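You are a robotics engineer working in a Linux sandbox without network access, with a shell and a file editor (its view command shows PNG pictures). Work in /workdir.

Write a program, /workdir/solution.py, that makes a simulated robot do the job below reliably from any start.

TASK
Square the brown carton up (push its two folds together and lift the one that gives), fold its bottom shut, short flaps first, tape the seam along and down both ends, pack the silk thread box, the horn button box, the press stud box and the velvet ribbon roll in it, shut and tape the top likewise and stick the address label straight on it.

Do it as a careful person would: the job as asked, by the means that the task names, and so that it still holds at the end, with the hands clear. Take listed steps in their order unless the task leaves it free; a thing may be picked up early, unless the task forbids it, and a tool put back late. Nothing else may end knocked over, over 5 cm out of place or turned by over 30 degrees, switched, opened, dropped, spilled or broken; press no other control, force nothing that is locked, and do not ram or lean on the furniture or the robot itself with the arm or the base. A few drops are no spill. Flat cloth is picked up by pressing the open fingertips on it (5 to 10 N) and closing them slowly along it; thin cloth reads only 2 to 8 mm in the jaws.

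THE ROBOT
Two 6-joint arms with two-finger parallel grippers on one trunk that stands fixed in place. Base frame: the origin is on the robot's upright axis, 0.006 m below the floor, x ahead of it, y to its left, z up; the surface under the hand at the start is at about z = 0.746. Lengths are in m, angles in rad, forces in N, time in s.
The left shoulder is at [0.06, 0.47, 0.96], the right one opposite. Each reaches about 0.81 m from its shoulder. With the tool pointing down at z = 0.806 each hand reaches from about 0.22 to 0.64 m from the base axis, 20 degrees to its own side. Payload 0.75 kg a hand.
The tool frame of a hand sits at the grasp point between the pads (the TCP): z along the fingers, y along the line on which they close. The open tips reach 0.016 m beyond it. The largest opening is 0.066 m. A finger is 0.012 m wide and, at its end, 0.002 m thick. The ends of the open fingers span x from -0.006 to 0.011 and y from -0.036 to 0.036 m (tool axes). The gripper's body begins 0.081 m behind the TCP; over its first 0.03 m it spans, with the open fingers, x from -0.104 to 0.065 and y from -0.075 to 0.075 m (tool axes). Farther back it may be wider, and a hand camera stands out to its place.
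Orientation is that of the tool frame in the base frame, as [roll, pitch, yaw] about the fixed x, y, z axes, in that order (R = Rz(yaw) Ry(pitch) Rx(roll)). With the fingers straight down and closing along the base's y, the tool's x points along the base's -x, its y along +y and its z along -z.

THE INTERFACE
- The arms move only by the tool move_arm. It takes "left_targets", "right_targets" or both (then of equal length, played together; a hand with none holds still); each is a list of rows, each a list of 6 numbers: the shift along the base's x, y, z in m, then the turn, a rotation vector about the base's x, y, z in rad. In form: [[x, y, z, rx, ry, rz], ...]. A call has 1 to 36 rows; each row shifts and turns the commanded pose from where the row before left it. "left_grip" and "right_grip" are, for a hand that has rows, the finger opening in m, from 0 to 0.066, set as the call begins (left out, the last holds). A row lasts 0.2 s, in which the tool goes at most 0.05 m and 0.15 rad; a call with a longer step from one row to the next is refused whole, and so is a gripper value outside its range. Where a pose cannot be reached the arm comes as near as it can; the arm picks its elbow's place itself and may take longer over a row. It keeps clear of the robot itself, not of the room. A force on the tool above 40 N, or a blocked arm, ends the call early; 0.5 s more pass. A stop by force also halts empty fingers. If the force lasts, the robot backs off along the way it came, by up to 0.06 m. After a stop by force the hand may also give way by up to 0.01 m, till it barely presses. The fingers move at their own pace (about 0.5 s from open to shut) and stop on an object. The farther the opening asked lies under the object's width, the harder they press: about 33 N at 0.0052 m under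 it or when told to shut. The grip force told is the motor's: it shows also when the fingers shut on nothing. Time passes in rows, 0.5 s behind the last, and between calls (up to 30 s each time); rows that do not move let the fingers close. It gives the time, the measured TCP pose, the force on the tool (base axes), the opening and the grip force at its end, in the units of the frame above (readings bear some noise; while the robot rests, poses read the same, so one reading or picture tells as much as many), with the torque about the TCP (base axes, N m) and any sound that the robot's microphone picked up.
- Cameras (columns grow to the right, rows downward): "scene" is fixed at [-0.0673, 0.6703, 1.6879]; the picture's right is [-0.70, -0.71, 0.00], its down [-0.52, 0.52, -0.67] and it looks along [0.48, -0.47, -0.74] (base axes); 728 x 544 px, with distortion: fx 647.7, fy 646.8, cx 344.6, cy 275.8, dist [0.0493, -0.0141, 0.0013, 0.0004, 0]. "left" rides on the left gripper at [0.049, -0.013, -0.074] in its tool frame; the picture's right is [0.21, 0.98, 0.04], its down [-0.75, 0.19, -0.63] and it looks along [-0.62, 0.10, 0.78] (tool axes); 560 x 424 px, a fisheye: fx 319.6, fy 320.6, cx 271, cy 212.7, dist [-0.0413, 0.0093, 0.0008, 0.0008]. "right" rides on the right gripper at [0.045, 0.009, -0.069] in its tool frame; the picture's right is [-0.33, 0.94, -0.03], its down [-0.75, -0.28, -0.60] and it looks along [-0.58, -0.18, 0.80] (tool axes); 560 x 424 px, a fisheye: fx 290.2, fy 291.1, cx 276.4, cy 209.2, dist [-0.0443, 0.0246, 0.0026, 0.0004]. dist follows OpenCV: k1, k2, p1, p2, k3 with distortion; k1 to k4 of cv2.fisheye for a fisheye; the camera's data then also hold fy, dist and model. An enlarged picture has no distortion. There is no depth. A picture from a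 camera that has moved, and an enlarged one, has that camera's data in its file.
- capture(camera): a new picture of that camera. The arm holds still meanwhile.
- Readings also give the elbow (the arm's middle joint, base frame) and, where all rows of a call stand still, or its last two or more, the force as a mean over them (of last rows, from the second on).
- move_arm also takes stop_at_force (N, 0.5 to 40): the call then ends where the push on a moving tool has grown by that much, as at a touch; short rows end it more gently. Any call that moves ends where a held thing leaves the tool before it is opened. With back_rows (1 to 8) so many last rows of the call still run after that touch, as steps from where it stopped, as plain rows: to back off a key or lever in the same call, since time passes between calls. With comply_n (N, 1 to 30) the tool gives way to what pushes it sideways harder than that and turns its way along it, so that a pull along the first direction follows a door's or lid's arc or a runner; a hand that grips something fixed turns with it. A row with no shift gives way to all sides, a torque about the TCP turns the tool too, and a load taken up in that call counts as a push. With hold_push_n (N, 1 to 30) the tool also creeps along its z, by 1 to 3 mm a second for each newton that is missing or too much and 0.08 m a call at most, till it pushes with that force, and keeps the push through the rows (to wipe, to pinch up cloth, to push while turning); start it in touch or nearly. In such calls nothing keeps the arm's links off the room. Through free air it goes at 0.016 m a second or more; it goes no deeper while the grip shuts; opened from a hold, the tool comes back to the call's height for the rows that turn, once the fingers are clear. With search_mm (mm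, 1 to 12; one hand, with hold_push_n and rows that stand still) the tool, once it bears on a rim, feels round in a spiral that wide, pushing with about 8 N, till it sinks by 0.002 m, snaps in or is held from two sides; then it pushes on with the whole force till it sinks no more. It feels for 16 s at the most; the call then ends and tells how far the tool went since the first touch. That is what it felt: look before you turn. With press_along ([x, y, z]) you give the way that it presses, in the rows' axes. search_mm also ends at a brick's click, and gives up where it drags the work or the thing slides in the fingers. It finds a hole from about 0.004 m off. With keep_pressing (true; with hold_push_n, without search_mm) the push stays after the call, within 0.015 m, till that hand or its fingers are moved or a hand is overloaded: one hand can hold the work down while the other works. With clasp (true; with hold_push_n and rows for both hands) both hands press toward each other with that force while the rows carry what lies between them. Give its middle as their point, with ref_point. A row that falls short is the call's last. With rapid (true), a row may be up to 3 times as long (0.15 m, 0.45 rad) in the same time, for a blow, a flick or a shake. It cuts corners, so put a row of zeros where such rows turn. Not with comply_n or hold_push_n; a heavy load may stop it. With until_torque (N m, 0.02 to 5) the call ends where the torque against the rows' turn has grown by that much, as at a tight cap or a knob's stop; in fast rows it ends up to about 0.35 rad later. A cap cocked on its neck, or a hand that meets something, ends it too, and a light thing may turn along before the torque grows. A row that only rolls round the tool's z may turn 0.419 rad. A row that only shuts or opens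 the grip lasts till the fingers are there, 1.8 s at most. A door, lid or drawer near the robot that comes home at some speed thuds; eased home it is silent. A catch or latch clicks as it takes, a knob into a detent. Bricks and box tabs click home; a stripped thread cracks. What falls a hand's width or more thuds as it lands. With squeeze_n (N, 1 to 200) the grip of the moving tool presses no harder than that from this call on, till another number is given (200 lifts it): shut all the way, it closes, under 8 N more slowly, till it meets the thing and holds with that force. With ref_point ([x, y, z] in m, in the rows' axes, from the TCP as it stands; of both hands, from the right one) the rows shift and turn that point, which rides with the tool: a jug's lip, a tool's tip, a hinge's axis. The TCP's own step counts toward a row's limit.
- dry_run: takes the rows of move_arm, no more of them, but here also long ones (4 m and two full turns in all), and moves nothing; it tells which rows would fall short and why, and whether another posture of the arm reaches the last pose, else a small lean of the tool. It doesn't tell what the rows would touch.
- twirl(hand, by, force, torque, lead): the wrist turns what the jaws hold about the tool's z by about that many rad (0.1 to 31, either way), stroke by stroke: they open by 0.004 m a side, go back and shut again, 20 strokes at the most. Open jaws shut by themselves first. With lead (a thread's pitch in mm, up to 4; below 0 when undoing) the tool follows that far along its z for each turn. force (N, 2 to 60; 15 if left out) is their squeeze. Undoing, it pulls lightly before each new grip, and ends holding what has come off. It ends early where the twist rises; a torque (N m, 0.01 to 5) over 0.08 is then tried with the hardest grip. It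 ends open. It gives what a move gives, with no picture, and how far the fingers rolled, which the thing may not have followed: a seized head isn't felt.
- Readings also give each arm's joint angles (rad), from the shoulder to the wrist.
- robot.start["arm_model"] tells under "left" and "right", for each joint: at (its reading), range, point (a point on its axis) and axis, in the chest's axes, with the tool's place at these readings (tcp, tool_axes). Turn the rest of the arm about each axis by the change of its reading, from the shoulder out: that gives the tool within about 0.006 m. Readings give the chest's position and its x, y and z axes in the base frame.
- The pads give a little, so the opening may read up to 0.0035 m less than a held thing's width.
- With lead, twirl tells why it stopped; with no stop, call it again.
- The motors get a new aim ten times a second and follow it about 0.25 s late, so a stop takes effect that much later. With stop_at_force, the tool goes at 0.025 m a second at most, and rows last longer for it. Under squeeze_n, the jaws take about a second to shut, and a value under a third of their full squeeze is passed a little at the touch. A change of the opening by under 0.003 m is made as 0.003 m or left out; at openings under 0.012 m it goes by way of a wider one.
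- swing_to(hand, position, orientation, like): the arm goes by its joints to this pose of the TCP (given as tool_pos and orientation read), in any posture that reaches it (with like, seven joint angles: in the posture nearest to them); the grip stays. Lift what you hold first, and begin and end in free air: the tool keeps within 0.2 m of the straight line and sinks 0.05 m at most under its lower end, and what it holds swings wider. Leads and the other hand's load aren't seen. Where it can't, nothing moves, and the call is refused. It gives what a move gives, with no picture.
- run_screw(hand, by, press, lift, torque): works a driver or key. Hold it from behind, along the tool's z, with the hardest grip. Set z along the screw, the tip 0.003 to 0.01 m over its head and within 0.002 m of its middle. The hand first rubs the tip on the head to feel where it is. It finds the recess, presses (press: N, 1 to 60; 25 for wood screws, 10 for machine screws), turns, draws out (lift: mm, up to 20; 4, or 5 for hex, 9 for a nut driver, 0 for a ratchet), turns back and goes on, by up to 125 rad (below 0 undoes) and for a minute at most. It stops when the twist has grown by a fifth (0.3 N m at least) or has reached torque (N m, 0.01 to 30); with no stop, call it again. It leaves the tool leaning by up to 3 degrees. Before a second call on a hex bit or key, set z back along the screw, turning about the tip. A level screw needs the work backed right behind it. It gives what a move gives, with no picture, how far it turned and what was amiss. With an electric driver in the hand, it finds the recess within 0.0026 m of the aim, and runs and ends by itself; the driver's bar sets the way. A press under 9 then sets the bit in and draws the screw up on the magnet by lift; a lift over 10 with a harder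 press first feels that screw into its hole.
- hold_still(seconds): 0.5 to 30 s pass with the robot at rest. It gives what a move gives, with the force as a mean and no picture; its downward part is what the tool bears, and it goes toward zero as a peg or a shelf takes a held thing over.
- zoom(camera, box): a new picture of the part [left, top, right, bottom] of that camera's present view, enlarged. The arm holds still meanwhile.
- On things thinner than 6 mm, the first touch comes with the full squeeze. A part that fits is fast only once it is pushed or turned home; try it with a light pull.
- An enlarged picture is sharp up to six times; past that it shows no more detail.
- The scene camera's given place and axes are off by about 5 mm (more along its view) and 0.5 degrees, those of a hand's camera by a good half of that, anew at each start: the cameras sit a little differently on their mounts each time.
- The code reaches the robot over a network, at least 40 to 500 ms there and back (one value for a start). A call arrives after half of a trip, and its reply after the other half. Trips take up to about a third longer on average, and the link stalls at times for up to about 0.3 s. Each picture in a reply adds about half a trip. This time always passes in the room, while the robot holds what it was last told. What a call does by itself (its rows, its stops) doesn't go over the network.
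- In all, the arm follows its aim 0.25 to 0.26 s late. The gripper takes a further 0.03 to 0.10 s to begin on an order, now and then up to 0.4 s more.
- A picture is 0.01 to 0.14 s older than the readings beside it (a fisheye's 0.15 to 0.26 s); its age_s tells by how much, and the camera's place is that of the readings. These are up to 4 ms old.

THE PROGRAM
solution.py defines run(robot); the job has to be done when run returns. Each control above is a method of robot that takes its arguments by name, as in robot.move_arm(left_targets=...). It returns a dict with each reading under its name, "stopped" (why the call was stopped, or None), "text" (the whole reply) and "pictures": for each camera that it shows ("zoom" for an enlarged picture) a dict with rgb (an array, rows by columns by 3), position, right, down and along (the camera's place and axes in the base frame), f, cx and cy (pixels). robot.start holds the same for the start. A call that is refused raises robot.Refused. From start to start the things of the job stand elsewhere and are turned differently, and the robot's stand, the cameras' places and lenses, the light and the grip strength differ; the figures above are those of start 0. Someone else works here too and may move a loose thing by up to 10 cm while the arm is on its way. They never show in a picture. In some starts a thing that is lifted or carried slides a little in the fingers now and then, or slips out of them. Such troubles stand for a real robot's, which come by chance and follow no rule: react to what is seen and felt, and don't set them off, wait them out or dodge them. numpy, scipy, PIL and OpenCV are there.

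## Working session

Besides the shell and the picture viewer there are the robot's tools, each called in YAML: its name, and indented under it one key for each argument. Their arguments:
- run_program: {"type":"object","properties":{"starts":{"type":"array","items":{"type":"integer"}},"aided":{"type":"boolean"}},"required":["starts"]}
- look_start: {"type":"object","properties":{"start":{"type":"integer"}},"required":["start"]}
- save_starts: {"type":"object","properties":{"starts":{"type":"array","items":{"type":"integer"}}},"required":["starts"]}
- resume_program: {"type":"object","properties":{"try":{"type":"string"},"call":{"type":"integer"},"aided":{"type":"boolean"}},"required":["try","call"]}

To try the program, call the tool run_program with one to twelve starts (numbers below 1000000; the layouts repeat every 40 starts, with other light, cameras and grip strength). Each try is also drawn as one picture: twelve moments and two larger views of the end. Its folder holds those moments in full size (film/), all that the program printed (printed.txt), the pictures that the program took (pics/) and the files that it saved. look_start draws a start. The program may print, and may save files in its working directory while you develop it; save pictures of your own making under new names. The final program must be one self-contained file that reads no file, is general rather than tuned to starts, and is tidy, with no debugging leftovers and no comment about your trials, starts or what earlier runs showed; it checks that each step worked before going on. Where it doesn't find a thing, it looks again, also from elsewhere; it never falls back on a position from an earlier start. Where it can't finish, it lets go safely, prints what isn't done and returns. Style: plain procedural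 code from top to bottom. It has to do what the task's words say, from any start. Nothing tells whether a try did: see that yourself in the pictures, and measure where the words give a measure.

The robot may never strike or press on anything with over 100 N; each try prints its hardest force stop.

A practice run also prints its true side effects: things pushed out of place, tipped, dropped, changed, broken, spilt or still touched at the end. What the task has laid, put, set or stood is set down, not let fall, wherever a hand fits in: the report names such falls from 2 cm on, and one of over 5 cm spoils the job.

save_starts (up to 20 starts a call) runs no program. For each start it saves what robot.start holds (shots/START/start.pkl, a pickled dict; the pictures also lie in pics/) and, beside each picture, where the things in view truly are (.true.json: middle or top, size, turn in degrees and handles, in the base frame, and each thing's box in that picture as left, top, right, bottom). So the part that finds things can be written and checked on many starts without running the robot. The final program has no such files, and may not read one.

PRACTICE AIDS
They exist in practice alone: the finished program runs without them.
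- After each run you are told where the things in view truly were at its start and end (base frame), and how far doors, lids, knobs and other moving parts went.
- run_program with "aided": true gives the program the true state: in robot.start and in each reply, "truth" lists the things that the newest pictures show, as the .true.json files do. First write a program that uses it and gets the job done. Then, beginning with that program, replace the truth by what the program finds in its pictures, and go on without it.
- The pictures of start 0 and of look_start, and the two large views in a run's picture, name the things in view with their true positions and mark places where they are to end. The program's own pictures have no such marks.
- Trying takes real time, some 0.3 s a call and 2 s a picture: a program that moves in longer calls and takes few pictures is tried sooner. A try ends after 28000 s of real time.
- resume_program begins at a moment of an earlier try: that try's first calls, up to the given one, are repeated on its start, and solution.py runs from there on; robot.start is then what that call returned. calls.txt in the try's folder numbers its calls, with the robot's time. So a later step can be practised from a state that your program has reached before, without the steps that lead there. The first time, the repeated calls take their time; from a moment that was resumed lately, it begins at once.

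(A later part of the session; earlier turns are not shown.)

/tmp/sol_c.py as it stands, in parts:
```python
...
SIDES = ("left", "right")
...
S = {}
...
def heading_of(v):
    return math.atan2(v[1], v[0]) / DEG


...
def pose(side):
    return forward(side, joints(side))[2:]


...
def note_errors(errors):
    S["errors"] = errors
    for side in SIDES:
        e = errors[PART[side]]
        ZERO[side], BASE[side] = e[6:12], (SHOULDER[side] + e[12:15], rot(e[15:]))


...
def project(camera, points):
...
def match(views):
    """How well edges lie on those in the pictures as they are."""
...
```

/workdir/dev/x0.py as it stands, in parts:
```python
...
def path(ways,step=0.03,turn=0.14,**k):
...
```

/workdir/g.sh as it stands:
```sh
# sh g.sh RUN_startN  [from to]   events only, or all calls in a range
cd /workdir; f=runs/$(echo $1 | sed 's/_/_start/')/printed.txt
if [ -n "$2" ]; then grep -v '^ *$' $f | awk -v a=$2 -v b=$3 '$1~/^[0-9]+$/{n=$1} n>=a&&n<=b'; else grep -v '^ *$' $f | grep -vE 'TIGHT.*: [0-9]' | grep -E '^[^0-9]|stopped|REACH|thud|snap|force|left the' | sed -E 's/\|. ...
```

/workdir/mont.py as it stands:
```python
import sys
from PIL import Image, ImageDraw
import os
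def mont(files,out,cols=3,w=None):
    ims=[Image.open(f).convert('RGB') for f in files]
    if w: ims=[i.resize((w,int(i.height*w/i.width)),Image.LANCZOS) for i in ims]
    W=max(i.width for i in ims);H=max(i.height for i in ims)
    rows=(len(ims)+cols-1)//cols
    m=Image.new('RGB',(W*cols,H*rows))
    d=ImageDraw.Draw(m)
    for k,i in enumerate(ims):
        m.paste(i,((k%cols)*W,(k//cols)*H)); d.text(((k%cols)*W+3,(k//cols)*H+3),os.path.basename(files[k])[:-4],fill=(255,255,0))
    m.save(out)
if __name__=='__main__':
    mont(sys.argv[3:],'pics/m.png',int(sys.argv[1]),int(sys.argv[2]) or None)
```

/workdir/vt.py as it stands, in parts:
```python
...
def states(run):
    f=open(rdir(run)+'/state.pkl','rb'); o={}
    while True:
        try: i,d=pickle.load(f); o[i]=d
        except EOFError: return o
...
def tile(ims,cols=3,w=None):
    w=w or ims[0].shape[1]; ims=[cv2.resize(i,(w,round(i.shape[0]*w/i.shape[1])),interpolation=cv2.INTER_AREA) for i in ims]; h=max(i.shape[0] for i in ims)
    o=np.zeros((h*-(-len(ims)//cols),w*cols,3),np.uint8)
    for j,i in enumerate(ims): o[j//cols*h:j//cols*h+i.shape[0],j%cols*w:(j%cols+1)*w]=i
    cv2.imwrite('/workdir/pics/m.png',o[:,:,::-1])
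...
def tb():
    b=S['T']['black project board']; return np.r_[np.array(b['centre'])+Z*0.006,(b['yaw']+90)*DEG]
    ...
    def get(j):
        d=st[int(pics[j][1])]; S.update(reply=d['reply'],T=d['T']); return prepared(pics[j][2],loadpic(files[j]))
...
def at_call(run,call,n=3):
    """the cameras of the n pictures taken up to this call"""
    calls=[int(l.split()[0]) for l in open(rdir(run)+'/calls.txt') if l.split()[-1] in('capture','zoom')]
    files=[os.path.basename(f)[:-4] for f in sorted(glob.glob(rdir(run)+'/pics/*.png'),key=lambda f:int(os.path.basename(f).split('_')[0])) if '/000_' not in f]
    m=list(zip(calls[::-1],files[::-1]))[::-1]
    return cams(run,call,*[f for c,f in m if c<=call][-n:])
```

```bash
cd /workdir && for s in 3 0; do echo "=== $s"; C=200 sh g.sh 096_$s | grep -vE '^ (label|board|y) ' | awk '/STAGE square/{p=1} p' | cut -c1-150; done
```

```text
=== 3
STAGE square at 120
 flat q0.70/179 [-2,-2,0] 
 ASIDE silk 
 good q0.73/183 silk [1,-3,-2] 0 [1,0,0] t 0 
Trouble: stopped in row 7 (left hand): the held thing left the tool; the commanded pose is now the measured one
135 L[381 10 848] e[0 0 0] F[-5 6 -1] g27.3 stopped in row 7 (left hand): the held thing left the tool; the commanded pose is now the measured one 
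 flat q0.74/134 [-2,-2,-1] 
 ASIDE silk 
 good q0.74/174 silk [0,-4,-2] 0 [1,0,0] t 0 
 ASIDE velve
 good q0.71/101 velve [0,-4,-2] 0 [2,2,1] t 0 
 flat q0.73/187 [-2,-1,0] 
 lying q0.37/952 [-3,55,-1] 87 
Trouble: the carton has sprung back
 flat q0.72/576 [-1,-2,0] 
 ASIDE horn 
 good q0.75/166 horn [0,-3,-1] 1 [1,0,0] t 0 
 flat q0.73/239 [-1,-2,0] 
 lying q0.40/777 [-1,-5,2] 85 
Trouble: the carton has sprung back
Trouble: the flat carton can't be found
GAVE UP square
END 284 545
=== 0
STAGE square at 117
 flat q0.52/214 [-1,-2,0] 
 ASIDE silk 
 good q0.80/164 silk [0,0,2] 0 [-1,-1,0] t 0 
 good q0.74/145 silk [1,-1,1] -1 [0,-1,0] t 0 
 ASIDE velve
 good q0.80/87 velve [1,-2,0] 0 [1,1,1] t 0 
 SLIDE [-87,-5,0] -4
 flat q0.73/280 [-1,-1,0] miss [0,1,0] 3 
 flat q0.71/201 [0,-1,0] 
 lying q0.45/851 [-2,-2,0] 86 
Trouble: the carton has sprung back
 flat q0.73/437 [0,-1,1] 
 SLIDE [-3,-23,-1] -2
 flat q0.74/449 [0,-1,1] miss [-8,-1,1] 2 
 flat q0.73/193 [0,-1,0] 
 lying q0.62/792 [0,-2,1] -8 
STAGE stand at 241
 lying q0.62/791 [0,-2,1] -7 
STAGE brace at 255
 carton q0.57/682 [2,-2] 3 at [10,-9] 0 sh -6 fl 1 5(0) 1 1 
STAGE seal1 at 269
 carton q0.60/675 [2,-2] 4 at [10,-13] -1 sh -6 fl 1 28 -1 1 
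 carton q0.59/668 [1,-2] 3 at [17,-10] 1 sh -3 fl -2 52 -1 63 
 carton q0.56/524 [2,-2] 4 at [24,-10] 2 sh -1 fl 88 92 89 99(90) 
 gun q0.68/231 [-1,-1,-1] 0 
 roller q0.47/116 [-1,0,-1] [1,-4,0] slip [1,-7,-1] 
373 R[521 -301 1165] e[1 -1 -9] F[-8 -1 -10] g22.2 heard: snap 
 carton q0.53/600 [1,-1] 1 at [24,-7] 3 sh 0 fl 77(90) 88 73(90) 89 
 tape - - - 51 53 51 66 66 67 68 69 68 68 67 67 41 40 
 tape 42 38 32 53 52 50 59 60 56 55 54 53 50 49 46 44 41 
STAGE turn at 398
 carton q0.54/590 [1,-2] 3 at [24,-7] 3 sh 0 fl 77(90) 90 73(90) 89 
Trouble: stopped in row 1 (left hand): the force on the tool passed its limit at 46 N (the readings are from after the stop); the commanded pose is no
414 R[419 -323 780] e[0 0 0] F[-4 0 0] stopped in row 1 (left hand): the force on the tool passed its limit at 46 N (the readings are from after the s
Trouble: the carton can't be found
Trouble: the carton can't be found
Trouble: the carton can't be found
GAVE UP turn
END 519 1316
```

```bash
cd /workdir && f() { grep -v '^ *$' runs/$1/printed.txt | awk '/STAGE square/{p=1} /STAGE stand/{p=0} p' | grep -E '^[0-9]+ L.* R\[|lying' | sed -E 's/ +/ /g; s/\[ /[/g; s/ g0.[0-9]//g; s/ [01]d//g; s/ t[0-9]+//' | cut -c1-150; }; for r in 096_start3 096_start0 096_start12; do echo == $r; f $r; done
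```

```text
== 096_start3
181 L[472 -41 776] e[-2 -1 0] F[-6 9 2] R[490 -433 776] e[0 1 0] F[2 -1 2] 
182 L[475 -45 761] e[1 -6 10] F[-7 10 7] R[491 -432 760] e[1 1 5] F[-3 0 12] 
183 L[473 -43 761] e[-1 -4 3] F[5 -6 -3] R[487 -433 760] e[-4 1 -2] F[3 1 -5] 
184 L[478 -54 760] e[11 10 2] F[-8 20 7] R[489 -419 762] e[4 -20 0] 2d F[8 -16 -4] | W2 c[524,-159,760] y-88 
185 L[485 -48 760] e[18 16 2] 2d F[-2 19 9] R[488 -414 762] e[7 -28 0] 3d F[8 -20 -4] | W2 c[525,-155,760] y-88 
186 L[469 -56 805] e[-1 3 -4] F[5 -6 -3] R[486 -349 877] e[0 0 2] F[-1 0 -5] | W2 c[523,-125,760] y-89 
187 L[470 -56 950] e[2 2 0] F[-9 12 -2] R[477 -188 899] e[0 -1 0] F[-8 -4 0] 
189 L[471 -55 809] e[-1 -1 0] F[-7 8 3] R[482 -260 909] e[0 0 2] F[9 3 -2] 
192 L[472 -4 863] e[-1 2 -3] F[6 -7 -4] R[484 -331 957] e[-1 -2 1] F[-1 0 -5] 
 lying q0.37/952 [-3,55,-1] 87 
232 L[474 -7 778] e[-1 -3 2] F[-6 6 3] R[480 -400 775] e[-1 -2 -2] F[2 -1 3] 
233 L[476 -10 760] e[0 -5 9] F[-6 5 8] R[481 -400 761] e[0 -1 5] F[-6 -1 13] 
234 L[475 -8 761] e[0 -4 4] F[6 -6 -4] R[477 -401 761] e[-4 -2 -2] F[0 1 -4] 
235 L[479 -20 761] e[10 8 4] F[-8 18 9] R[482 -385 762] e[6 -21 0] 2d F[8 -16 -3] | W2 c[525,-127,760] y-90 
236 L[483 -16 761] e[14 11 4] F[-8 20 11] R[481 -380 761] e[7 -27 -2] 3d F[8 -20 -4] | W2 c[528,-123,761] y-91 
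237 L[472 -20 805] e[1 3 -3] F[6 -8 -5] R[484 -334 878] e[5 -19 3] 2d F[-4 -14 -1] | W2 c[525,-92,795] y-90 
238 L[473 -22 949] e[2 1 0] F[1 -1 -4] R[479 -164 899] e[4 -11 0] F[-13 -16 4] | W2 c[557,63,801] y-99 
240 L[474 -20 809] e[1 -1 1] F[-5 6 4] R[478 -225 908] e[0 0 1] F[9 3 0] | W2 c[555,57,760] y-100 
243 L[476 30 864] e[1 0 -2] F[7 -6 -4] R[480 -297 958] e[2 -1 1] F[-2 0 -4] 
 lying q0.40/777 [-1,-5,2] 85 
== 096_start0
180 L[410 -74 773] e[0 1 -2] F[-8 9 2] R[427 -471 774] e[-1 -3 -2] F[1 -1 3] 
181 L[412 -77 760] e[2 -3 9] F[-8 10 8] R[427 -471 759] e[0 -3 4] F[-11 -1 21] 
182 L[411 -76 759] e[0 -2 2] F[4 -5 -3] R[427 -471 760] e[-1 -3 -1] F[3 0 -3] 
183 L[414 -88 759] e[9 8 3] F[-7 22 10] R[425 -457 760] e[4 -19 -1] 2d F[7 -17 -5] | W2 c[461,-194,760] y-88 
184 L[421 -84 760] e[16 13 3] F[-8 25 11] R[422 -453 760] e[4 -23 -1] 3d F[6 -22 -4] | W2 c[461,-190,760] y-88 
185 L[407 -89 806] e[0 3 -2] F[8 -11 -4] R[423 -390 874] e[0 -3 0] F[0 -1 -5] | W2 c[463,-154,760] y-88 
186 L[406 -89 951] e[0 2 3] F[-1 3 -5] R[415 -226 897] e[0 0 -1] F[-6 -2 0] 
188 L[408 -88 807] e[-1 1 0] F[-5 8 3] R[418 -299 904] e[-1 -1 -1] F[7 3 -2] 
191 L[409 -38 864] e[0 2 -2] F[7 -9 -4] R[422 -370 956] e[-1 -2 0] F[0 1 -6] 
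 lying q0.45/851 [-2,-2,0] 86 
223 L[401 -61 776] e[-1 0 0] F[-7 10 2] R[416 -456 777] e[3 -1 1] F[2 0 4] 
224 L[403 -63 758] e[0 -2 6] F[-6 10 8] R[415 -455 759] e[2 -1 4] F[-4 -1 13] 
225 L[402 -61 759] e[-1 -1 4] F[-1 2 -3] R[413 -457 761] e[0 -2 0] F[6 0 -4] 
226 L[408 -75 759] e[11 8 4] F[-12 27 11] R[413 -445 761] e[4 -19 0] 2d F[7 -20 -2] | W2 c[454,-182,760] y-89 
227 L[408 -75 759] e[11 8 4] F[-4 18 12] R[411 -444 760] e[5 -25 0] 3d F[7 -25 -2] | W2 c[454,-181,760] y-89 
228 L[401 -69 798] e[2 9 -8] 2d F[2 -1 -5] R[413 -381 875] e[3 -6 1] F[1 -3 -2] | W62 c[449,-175,779] y-88 
229 L[405 -72 949] e[7 5 2] F[-10 22 -1] R[410 -224 895] e[4 -11 -3] F[-7 -11 0] | W135 c[449,-115,856] y-90 
231 L[401 -72 802] e[0 3 -4] F[-4 8 3] R[408 -286 910] e[0 0 4] F[7 2 0] | W104 c[449,-175,784] y-87 
234 L[402 -26 868] e[1 0 2] F[6 -7 -4] R[413 -356 955] e[3 0 -1] F[0 2 -5] 
 lying q0.62/792 [0,-2,1] -8 
== 096_start12
143 L[396 -9 781] e[-1 -1 2] F[-5 6 2] R[329 -396 780] e[1 0 1] F[1 -1 3] 
144 L[397 -13 764] e[-1 -4 10] F[-7 8 11] R[331 -396 763] e[3 0 5] F[-8 -6 25] 
145 L[396 -11 764] e[-2 -2 3] F[2 -4 -2] R[327 -396 763] e[-2 0 -2] F[3 -1 -5] 
146 L[399 -23 763] e[11 9 2] F[-4 20 8] R[335 -385 764] e[6 -11 -1] 2d F[-3 -17 6] | W2 c[422,-136,763] y-100 
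147 L[402 -21 763] e[14 11 3] F[-4 22 10] R[336 -382 763] e[6 -14 -1] 2d F[-6 -23 9] | W2 c[424,-134,763] y-101 
148 L[396 -20 806] e[5 7 -5] F[0 4 -5] R[345 -322 880] e[3 -4 3] F[-2 -7 1] | W64 c[420,-132,785] y-100 
149 L[397 -19 959] e[7 7 7] F[0 7 -2] R[372 -164 896] e[2 -7 -5] F[-7 -11 -3] | W135 c[431,-64,862] y-104 
151 L[400 -16 810] e[7 7 -2] 2d F[2 6 3] R[361 -231 912] e[3 -3 3] F[4 -1 3] | W102 c[423,-127,788] y-100 LB=3 
154 L[403 24 866] e[-1 0 -3] F[5 -6 -4] R[346 -298 959] e[1 -1 -1] F[0 1 -4] 
 lying q0.62/966 [0,-3,0] -9 
```

```bash
cd /workdir && python3 - <<'EOF'
exec(open('/workdir/vt.py').read())
import re
for r in sorted(glob.glob('runs/09[0-6]*')):
    run=os.path.basename(r); L=open(r+'/printed.txt').read().split('\n')
    try: st=states(run)
    except Exception: continue
    two=[int(l.split()[0]) for l in L if re.match(r'\d+ L.* R\[',l)]
    for n in two:
        d=st[n]
        if 'carton' in d or 'flat' not in d: continue
        S.update(d); note_errors(S['errors']); z=S['board'][0][2]
        if pose('right')[0][2]>z+0.1 and n-1 in two:
            w=d.get('wall'); S.update(st[n-1])
            if pose('right')[0][2]>z+0.02: continue
            o=''
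            for h in SIDES:
                p,m=pose(h); e=sorted((p+m[:,0]*s*0.006)[2]-z for s in (1,-1))
                o+=f" {h[0]} tilt {np.degrees(np.arccos(-m[2,2])):.0f} cam{'up' if m[2,0]>0 else 'dn'} hd {heading_of(S['flat'][1].T@m[:,2]):.0f} x {((p-S['flat'][0])@S['flat'][1])[0]*1000:.0f} edges {e[0]*1000:.1f} {e[1]*1000:.1f} F {np.round(S['reply'][h+'_contact_force']).astype(int)}"
            print(run,n,'W',round(w),o)
EOF
```

```text
092_start17 128 W 62  l tilt 22 camup hd -90 x -68 edges 1.3 5.8 F [-14  26  15] r tilt 24 camdn hd 68 x -38 edges 2.8 7.6 F [ 16 -20  -4]
092_start5 134 W 62  l tilt 22 camup hd -90 x -69 edges 3.6 8.1 F [-16  28  18] r tilt 24 camdn hd 70 x -39 edges 3.5 8.3 F [ 14 -19  -3]
093_start3 161 W 2  l tilt 30 camdn hd -57 x -31 edges 1.9 7.9 F [-7 22  9] r tilt 24 camdn hd 71 x -41 edges 3.0 7.8 F [  9 -18  -4]
093_start3 202 W 62  l tilt 22 camdn hd -58 x -36 edges 1.1 5.7 F [-11  24   9] r tilt 24 camdn hd 70 x -25 edges 3.5 8.3 F [  9 -20  -3]
093_start8 169 W 66  l tilt 22 camup hd -89 x -37 edges -1.3 3.2 F [-13  24  12] r tilt 24 camdn hd 54 x -43 edges 1.0 5.9 F [ 12 -22  -4]
094_start12 148 W 64  l tilt 22 camdn hd -57 x -33 edges 1.3 5.9 F [-4 22 11] r tilt 24 camdn hd 71 x -36 edges 1.1 6.0 F [ -6 -24  14]
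094_start13 170 W 61  l tilt 29 camup hd -89 x -34 edges 0.0 5.9 F [-5 28 13] r tilt 23 camdn hd 83 x -25 edges 5.7 10.3 F [  6 -27  -3]
096_start0 185 W 2  l tilt 30 camup hd -73 x -31 edges 1.1 7.0 F [-8 25 11] r tilt 24 camdn hd 70 x -45 edges 2.1 6.9 F [  6 -22  -4]
096_start0 228 W 62  l tilt 22 camup hd -73 x -36 edges 0.9 5.4 F [-4 18 12] r tilt 23 camdn hd 86 x -42 edges 2.6 7.2 F [  7 -25  -2]
096_start12 148 W 64  l tilt 22 camdn hd -57 x -34 edges 2.3 6.9 F [-4 22 10] r tilt 24 camdn hd 71 x -35 edges 2.0 6.9 F [ -6 -23   9]
096_start13 173 W 63  l tilt 30 camdn hd -74 x -34 edges 3.1 9.0 F [-5 27 12] r tilt 23 camdn hd 84 x -26 edges 6.2 10.8 F [  5 -24  -3]
096_start3 186 W 2  l tilt 30 camdn hd -57 x -29 edges 0.7 6.6 F [-2 19  9] r tilt 24 camdn hd 70 x -40 edges 2.9 7.7 F [  8 -20  -4]
096_start3 237 W 2  l tilt 38 camup hd -58 x -33 edges 0.7 8.1 F [-8 20 11] r tilt 23 camdn hd 87 x -40 edges 1.7 6.4 F [  8 -20  -4]
```

```bash
cd /workdir && C=190 sh g.sh 096_12 338 352; echo; C=190 sh g.sh 096_12 374 389; echo; C=190 sh g.sh 096_0 403 428; ls runs/096_start0/film; cat /tmp/cov.txt | grep -E '\[[a-z]'
```

```text
341 R[434 -341 812] e[0 -2 0] F[2 1 3] g35.6 
342 L[349 -195 966] e[-1 1 -1] F[-6 13 -1] 
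343 L[349 -197 940] e[0 -2 10] F[5 -10 10] | c[356,-234,888] y-51 
344 L[346 -203 939] e[-3 -8 8] 5d F[2 -4 21] | c[353,-240,887] y-51 FT=5 
345 R[432 -337 782] e[1 -3 0] F[3 -1 2] g35.6 
346 R[430 -334 781] e[-1 1 -2] F[3 -1 2] g35.6 
347 R[421 -320 784] e[22 -26 2] 5d F[27 -22 -5] g36.0 | c[352,-240,887] y-51 FT=5 
Trouble: a flap was missed
348 R[418 -320 784] e[19 -26 2] 4d F[15 -22 -4] | c[352,-239,888] y-51 FT=4 
350 R[407 -304 788] e[8 -10 5] 2d F[8 -11 2] g15.1 | c[360,-236,888] y-51 t89 FT=-3 RT=28 
351 R[442 -346 827] e[2 0 -1] F[-9 1 2] g15.8 | c[361,-238,888] y-50 RT=9 
352 R[442 -346 825] e[0 0 -2] F[1 -1 3] g15.8 | c[360,-238,888] y-50 RT=9 

374 L[326 -189 967] e[0 0 1] F[-4 14 -2] 
375 L[325 -193 944] e[-1 -4 13] 2d F[4 -11 14] | c[331,-228,888] y-54 RT=9 
376 L[326 -197 943] e[0 -8 13] 5d F[3 -9 22] 
377 R[401 -330 782] e[0 1 0] F[3 -1 2] g36.0 
378 R[372 -293 781] e[1 -3 -2] F[9 -4 -7] g36.0 
379 R[372 -293 782] e[2 -3 -1] F[8 -3 -3] g2.5 | c[330,-228,888] y-55 RT=9 
380 R[372 -293 782] e[-3 2 -1] F[-8 4 -2] g2.5 | c[331,-228,888] y-55 RT=9 
381 L[323 -188 945] e[-3 1 -16] F[-2 6 -3] | c[333,-230,888] y-54 RT=9 
382 L[310 -167 974] e[-2 2 -31] F[5 -13 1] 
383 L[310 -166 968] e[0 1 -6] F[0 -1 3] 
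384 L[241 114 1215] e[0 1 -1] F[3 -6 6] g65.9 
386 R[450 -126 995] e[0 1 5] F[0 -2 8] g2.2 | c[451,-122,863] y-69 t89 RT=9 
387 R[507 -210 913] e[0 2 5] F[-13 -4 3] g2.5 | c[465,-142,814] y-55 RT=9 
388 R[508 -209 911] e[1 2 3] F[-9 -2 4] g20.2 | c[459,-146,814] y-56 RT=9 
389 R[507 -212 972] e[0 0 4] F[-1 0 -5] g20.5 | c[456,-143,814] y-55 RT=9 
STAGE open at 389

406 R[436 -340 810] e[-1 -1 1] F[2 -1 2] g35.7 
407 L[351 -196 963] e[-1 1 0] F[-7 16 -1] 
408 L[351 -197 937] e[-1 0 9] F[7 -15 8] | c[359,-233,884] y-51 
409 L[352 -203 937] e[-1 -6 9] 6d F[0 -3 20] | c[359,-237,884] y-51 FT=3 
410 R[432 -334 774] e[-2 1 -5] F[-5 0 2] g35.7 | c[358,-239,884] y-51 FT=4 
411 R[440 -336 784] e[5 -1 5] F[0 0 -5] g35.7 
412 R[433 -336 778] e[-2 -1 -2] F[2 1 2] g35.7 
413 R[422 -322 780] e[20 -27 1] 5d F[27 -23 -5] g36.0 | c[358,-240,884] y-51 FT=4 
Trouble: stopped in row 1 (left hand): the force on the tool passed its limit at 46 N (the readings are from after the stop); the commanded pose is now the measured one
414 R[419 -323 780] e[0 0 0] F[-4 0 0] stopped in row 1 (left hand): the force on the tool passed its limit at 46 N (the readings are from after the stop); the commanded pose is now the meas
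416 R[419 -324 780] e[0 -1 0] F[-3 -2 2] g15.6 | c[362,-237,885] y-51 t89 RT=3 
417 R[446 -362 846] e[-1 0 0] F[0 1 -4] g15.9 | c[359,-239,885] y-51 
418 R[445 -363 844] e[-1 -1 -2] F[1 0 1] g15.9 
420 L[352 -206 943] e[3 0 7] F[-3 7 3] g15.3 | c[358,-235,884] y-51 
421 L[333 -159 996] e[-1 2 -8] F[6 -14 -1] g16.2 | c[334,-178,931] y-51 t87 
422 L[333 -159 989] e[0 1 -7] F[1 -3 4] g16.2 | c[333,-177,923] y-51 t87 
424 R[239 -316 1097] e[2 -2 1] F[4 3 3] g65.7 
425 L[242 112 1212] e[1 -1 -1] F[0 0 -7] g66.0 | c[209,62,1159] y33 t93 
00_0s.png
01_63s.png
02_106s.png
03_136s.png
04_202s.png
05_292s.png
06_410s.png
07_581s.png
08_813s.png
09_956s.png
10_1125s.png
11_1316s.png
1: [seal1] DRAG gun [30,-1,0] 16; 
6: [horn] move the right hand: -5; [velvet] move the right hand: -8; 
12: [seal1] DRAG gun [15,-30,0] 16; [tidy] DRAG gun [-15,30,0] -16; 
14: [press] move the right hand: -5; 
105: [518,-287,746] 4; [silk] move the right hand: -11; 
106: [424,-240,745] 14; [horn] take the horn button box; 
108: [485,-256,743] 11; [silk] move the right hand: -8; 
111: [413,-255,749] -10; [seal1] DRAG gun [0,-15,0] 8; [silk] move the right hand: -8; 
113: [409,-345,748] -13; [silk] move the right hand: -7; 
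117: [434,-147,743] 11; [horn] take the horn button box; 
118: [521,-212,740] 13; [silk] move the left hand: -13; [silk] move the right hand; 
120: [422,-227,748] 11; [horn] take the horn button box; 
126: [494,-370,755] -15; [open] open the long flaps; 
137: [446,-188,748] 11; [horn] move the right hand: -3; 
138: [494,-193,754] 2; [silk] move the right hand: -5; [horn] move the right hand: -5; 
```

```bash
cd /workdir && python3 - <<'EOF'
exec(open('/workdir/vt.py').read())
ims=[]
for run,cs in (('096_start12',(333,)),('096_start0',(398,)),('096_start13',(341,692))):
    for c in cs:
        cam=[x for x in at_call(run,c,3) if x['name']=='right'][0]
        cc,k=S['carton']; u=project(cam,cc+k@[0,-0.1,-0.0]).astype(int); x0,y0=np.clip(u-110,0,[340,204])
        ims.append(cv2.resize(cam['rgb'][y0:y0+220,x0:x0+220],None,fx=2,fy=2,interpolation=cv2.INTER_CUBIC))
for run,c in (('096_start12',347),('096_start12',378),('096_start0',413),('096_start13',355)):
    st=states(run)
    for n in (c-1,c):
        S.update(st[n]); note_errors(S['errors']); T=S['T']; sk=S['board'][0]-tb()[:3]; cc,k=S['carton']
        p,m=pose('right'); print(run,n,[ (nm[13:],np.round((p-sk-T[nm]['centre'])@k*1000)) for nm in ('brown carton back top flap','brown carton back bottom flap')],np.round((p-cc)@k*1000),round(S['shear']))
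tile(ims,4)
EOF
```

```text
096_start12 346 [('back top flap', array([-154., -130.,  -16.])), ('back bottom flap', array([-109., -126., -155.]))] [ -76. -128. -104.] 1
096_start12 347 [('back top flap', array([-153., -114.,  -13.])), ('back bottom flap', array([-108., -111., -152.]))] [ -76. -112. -100.] 1
096_start12 377 [('back top flap', array([-154., -131.,  -14.])), ('back bottom flap', array([-115., -129., -153.]))] [ -76. -129. -102.] 1
096_start12 378 [('back top flap', array([-156.,  -84.,  -16.])), ('back bottom flap', array([-117.,  -83., -155.]))] [ -78.  -82. -103.] 1
096_start0 412 [('back top flap', array([-155., -132.,  -16.])), ('back bottom flap', array([-113., -126., -155.]))] [ -78. -129. -104.] 0
096_start0 413 [('back top flap', array([-155., -115.,  -13.])), ('back bottom flap', array([-111., -110., -152.]))] [ -78. -112. -101.] 0
096_start13 354 [('back top flap', array([-155.,  -85.,  -13.])), ('back bottom flap', array([-118.,  -86., -152.]))] [ -77.  -84. -101.] 1
096_start13 355 [('back top flap', array([-156.,  -85.,  -14.])), ('back bottom flap', array([-118.,  -85., -153.]))] [ -78.  -83. -101.] 1
```

View /workdir/pics/m.png

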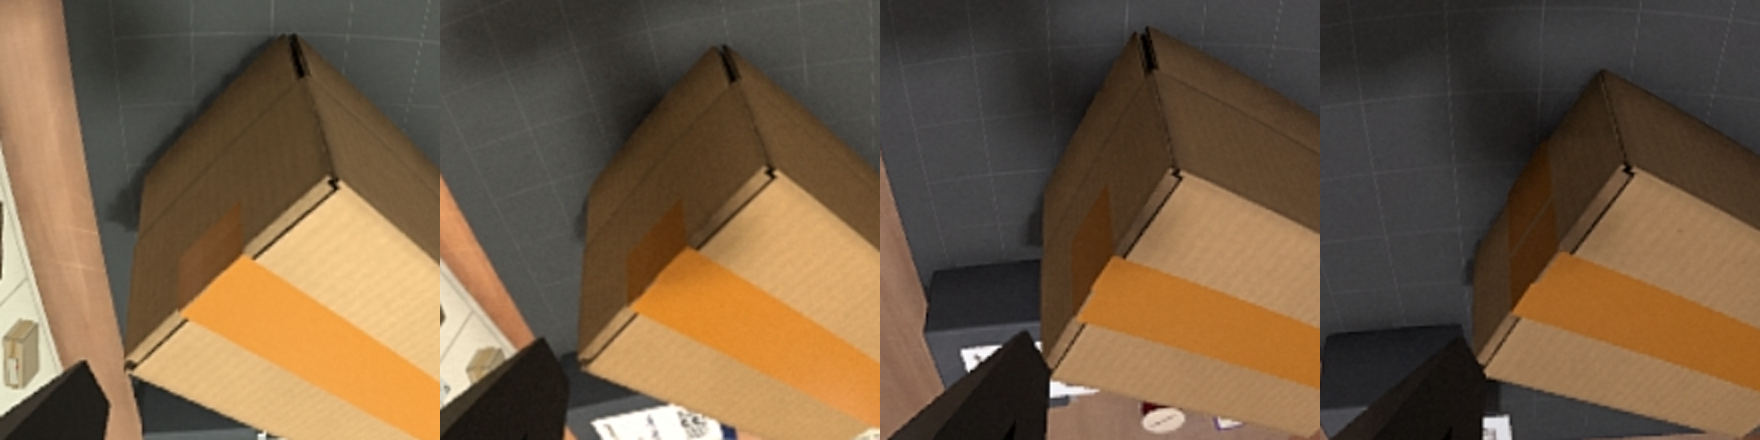

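```bash
cd /workdir && python3 - <<'EOF'
exec(open('/workdir/vt.py').read())
import re
for r in sorted(glob.glob('runs/09[0-6]*')):
    run=os.path.basename(r); m=re.search(r'STAGE turn at (\d+)',open(r+'/printed.txt').read())
    if not m: continue
    st=states(run); n=int(m.group(1)); o=[]
    for i in range(n,n+17):
        if i in st:
            v='/'.join(f"{st[i]['T'][f'brown carton {f} top flap']['now']:.1f}" for f in('front','back','right'))
            if not o or o[-1]!=v: o.append(v)
    print(run,*o)
EOF
C=190 sh g.sh 096_13 645 668; C=190 sh g.sh 096_13 700 716; C=190 sh g.sh 096_12 604 612
```

```text
090_start7 2.4/0.2/0.0 1.4/0.2/0.0 1.5/0.2/0.0 1.4/0.2/0.0 1.4/0.2/29.0 1.0/0.2/28.6
092_start5 1.4/0.3/-0.1 1.5/0.3/-0.1 1.4/0.3/30.3 1.5/0.3/30.5 1.4/0.3/30.5
093_start8 0.6/0.7/0.0 0.7/0.7/0.0 0.6/0.7/0.0 0.6/0.7/27.2
094_start13 0.4/1.0/-0.0 1.6/1.0/-0.0 1.6/1.0/26.3 1.6/1.0/27.1 1.0/1.0/25.6
096_start0 1.3/0.4/-0.0 2.7/0.4/-0.0 3.5/0.4/-0.0 3.6/0.4/2.4 2.6/0.4/2.3
096_start12 1.4/0.4/-0.0 4.7/0.4/-0.0 4.8/0.4/-0.0 5.1/0.4/-0.0 5.3/0.4/2.4 4.4/0.4/2.4 4.3/0.4/2.4
096_start13 -0.1/1.7/-0.0 -0.1/1.7/28.1 -0.2/1.7/27.1
645 L[288 -171 867] e[-6 -4 -17] 2d F[0 -5 0] g66.0 | W91 c[395,-203,811] y-51 
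646 L[282 -148 899] e[-3 1 -34] F[4 -14 -1] g66.0 
647 L[281 -147 893] e[-1 1 -6] F[-1 2 2] g66.0 
648 L[399 -190 999] e[0 1 -5] F[-1 -2 2] 
649 L[402 -203 1006] e[0 0 -7] F[-1 -2 2] 
650 L[353 -176 888] e[-1 1 -2] F[0 -2 1] 
651 L[355 -179 866] e[2 -2 12] F[-8 11 10] 
652 L[360 -185 869] e[7 -8 15] 4d F[-8 15 23] | W91 c[396,-204,811] y-51 
653 R[295 -175 1046] e[2 -2 12] 2d F[0 -7 5] g21.8 heard: rip, rip, rip, rip 
654 R[238 -109 1029] e[-3 1 1] F[1 -5 -4] g21.8 heard: rip, rip | W91 c[396,-204,811] y-52 
655 R[173 -29 983] e[-1 -2 -3] F[1 -9 -4] g21.8 | W91 c[396,-205,811] y-52 
656 R[176 -31 949] e[-1 0 -2] F[-2 1 0] g21.8 
657 R[189 -47 957] e[-2 0 -3] F[-5 10 -7] g21.8 
658 R[190 -49 959] e[-4 2 -3] 2d F[-5 11 -7] g21.8 
659 R[190 -51 961] e[-6 3 -2] 2d F[-6 12 -7] g21.8 heard: rip 
660 R[194 -54 917] e[-5 3 1] 2d F[-3 5 -1] g22.0 heard: rip, snap, rip | W91 c[397,-205,811] y-51 
661 R[232 -101 971] e[-7 7 4] 2d F[-5 13 -2] g22.2 
662 R[249 -120 985] e[-8 10 9] 4d F[-5 14 2] g22.4 
663 R[263 -136 993] e[-8 11 13] 4d F[-5 15 6] g22.6 
664 R[241 -113 978] e[-2 -2 -1] F[0 -8 -5] g22.0 | W91 c[397,-206,811] y-51 
665 R[442 -363 1097] e[-2 -2 -4] F[-7 1 -8] g22.0 heard: snap 
666 L[357 -177 868] e[4 0 -16] 2d F[6 -10 1] | W91 c[398,-194,811] y-46 
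667 L[355 -142 876] e[-2 3 -40] F[6 -11 -4] | W91 c[398,-179,811] y-43 
668 L[354 -140 870] e[-1 2 -6] F[-1 2 3] 
704 L[431 -151 978] e[-1 0 0] F[-4 6 2] g23.6 
705 L[468 -141 947] e[1 2 -10] F[-1 4 4] g23.6 
706 L[477 -107 900] e[-2 -1 1] F[-4 9 2] g23.6 
707 L[483 -108 848] e[0 1 1] F[-5 8 5] g23.6 
708 L[509 -128 831] e[-1 -2 0] F[-6 10 4] g23.6 
709 L[512 -129 843] e[3 -3 11] F[-5 9 9] 
710 L[510 -126 943] e[0 0 2] F[-1 0 -4] | W91 c[398,-180,812] y-43 
711 L[433 -209 1031] e[-2 0 -3] F[4 -7 -7] 
Trouble: it found no way there; nothing moved
714 R[184 -368 1100] e[0 -1 4] F[4 1 5] g65.8 
715 R[184 -368 1100] e[0 -1 4] F[4 1 5] g65.8 
716 R[184 -368 1100] e[0 0 0] F[1 0 3] g65.8 
604 R[323 -616 824] e[-2 -1 0] F[1 -1 2] g51.5 
605 R[325 -614 822] e[-1 1 -2] F[-4 3 2] g51.5 
606 R[325 -615 774] e[-1 0 0] F[2 -3 3] g51.5 
607 R[325 -615 773] e[-1 1 -1] F[0 -1 4] g22.0 
609 R[381 -646 956] e[-4 2 -3] F[-6 5 -7] g22.0 
Trouble: stopped in row 5 (right hand): the held thing left the tool; the commanded pose is now the measured one
610 R[464 -534 962] e[0 0 0] F[0 0 0] stopped in row 5 (right hand): the held thing left the tool; the commanded pose is now the measured one 
612 R[464 -534 962] e[0 0 0] F[-1 -1 0] g15.8 
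```

```bash
cd /workdir && python3 - <<'EOF'
exec(open('/workdir/vt.py').read())
ims=[x['rgb'] for x in at_call('096_start0',402,3)][::2]+[x['rgb'] for x in at_call('096_start0',430,3)][:2]
ims.append(cv2.imread('runs/096_start0/film/09_956s.png')[:,:,::-1]); ims.append(cv2.imread('runs/096_start0/film/11_1316s.png')[:,:,::-1])
tile(ims,3,600)
EOF
```

```text
(no output)
```

View /workdir/pics/m.png

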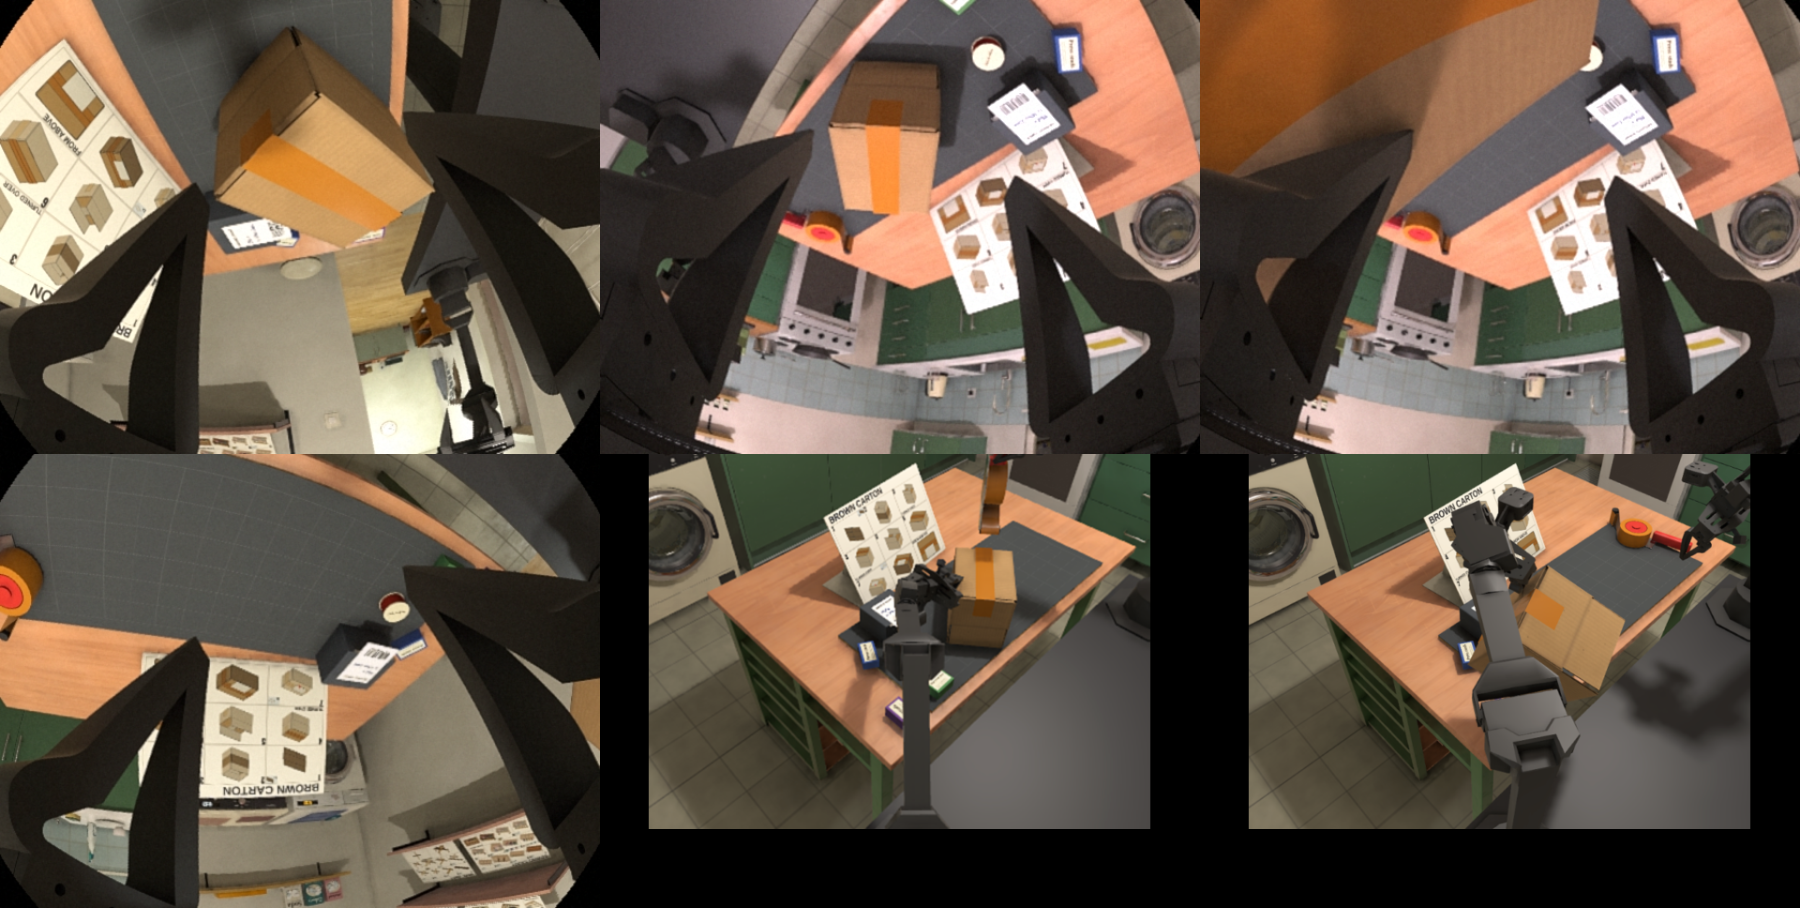

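```bash
cd /workdir && ls runs/096_start12/*gun.jpg | tail -7 | xargs -n1 basename | tr '\n' ' '; python3 mont.py 1 1440 $(ls runs/096_start12/*gun.jpg | tail -6 | head -2); python3 - <<'EOF'
exec(open('/workdir/vt.py').read())
st=states('096_start12')
for n in (607,609,610,612,660): print(n,{k:v for k,v in st[n]['T']['red tape gun'].items() if k not in('box','name','size')})
print(st[344]['reply']['text'][:400])
st=states('096_start13')
for n in (710,711): print(st[n]['left']['q'],st[n]['right']['q'])
EOF
```

```text
v603_gun.jpg v659_gun.jpg v664_gun.jpg v711_gun.jpg v716_gun.jpg v762_gun.jpg v767_gun.jpg 607 {'centre': [0.356, -0.589, 0.79], 'yaw': 17.0, 'tilt': 0, 'foot_top_z': [0.761, 0.819], 'handles': [[0.271, -0.633, 0.79]]}
609 {'centre': [0.356, -0.658, 0.942], 'yaw': 172.0, 'tilt': 54, 'foot_top_z': [0.801, 1.084], 'handles': [[0.413, -0.649, 1.018]]}
610 {'centre': [0.356, -0.658, 0.942], 'yaw': 172.0, 'tilt': 54, 'foot_top_z': [0.801, 1.084], 'handles': [[0.413, -0.649, 1.018]]}
612 {'centre': [0.356, -0.658, 0.942], 'yaw': 172.0, 'tilt': 54, 'foot_top_z': [0.801, 1.084], 'handles': [[0.413, -0.649, 1.018]]}
660 {'centre': [0.526, -0.564, 0.79], 'yaw': -154.0, 'tilt': 0, 'foot_top_z': [0.761, 0.819], 'handles': [[0.602, -0.508, 0.79]]}
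time: 715.6
left_tool_pos: [0.348, -0.1894, 0.9546]
left_orientation: [2.253, 0.023, 0.321]
left_contact_force: [1.6, -3.9, 20.6]
left_mean force: [1.84, -4.24, 17.3]
left_still pressing with: 20
left_wrist_torque: [-0.03, 0.1, -0.24]
left_grip_width: 0.0
left_grasp_force: 25.7
left_joint angles: [1.129, 0.866, 0.0, 0.801, 0.19, 0.599, -1.787]
left_elbow: [0.1743, 0.229, 1.1091]
right_tool_pos: [0
[-1.04  0.92  0.84 -2.21 -0.53  0.34] [ 0.71 -0.87  2.1  -0.01  1.57  0.02]
[-1.11  0.87  0.86 -1.43 -0.16 -0.43] [ 0.71 -0.87  2.1  -0.01  1.57  0.02]
```

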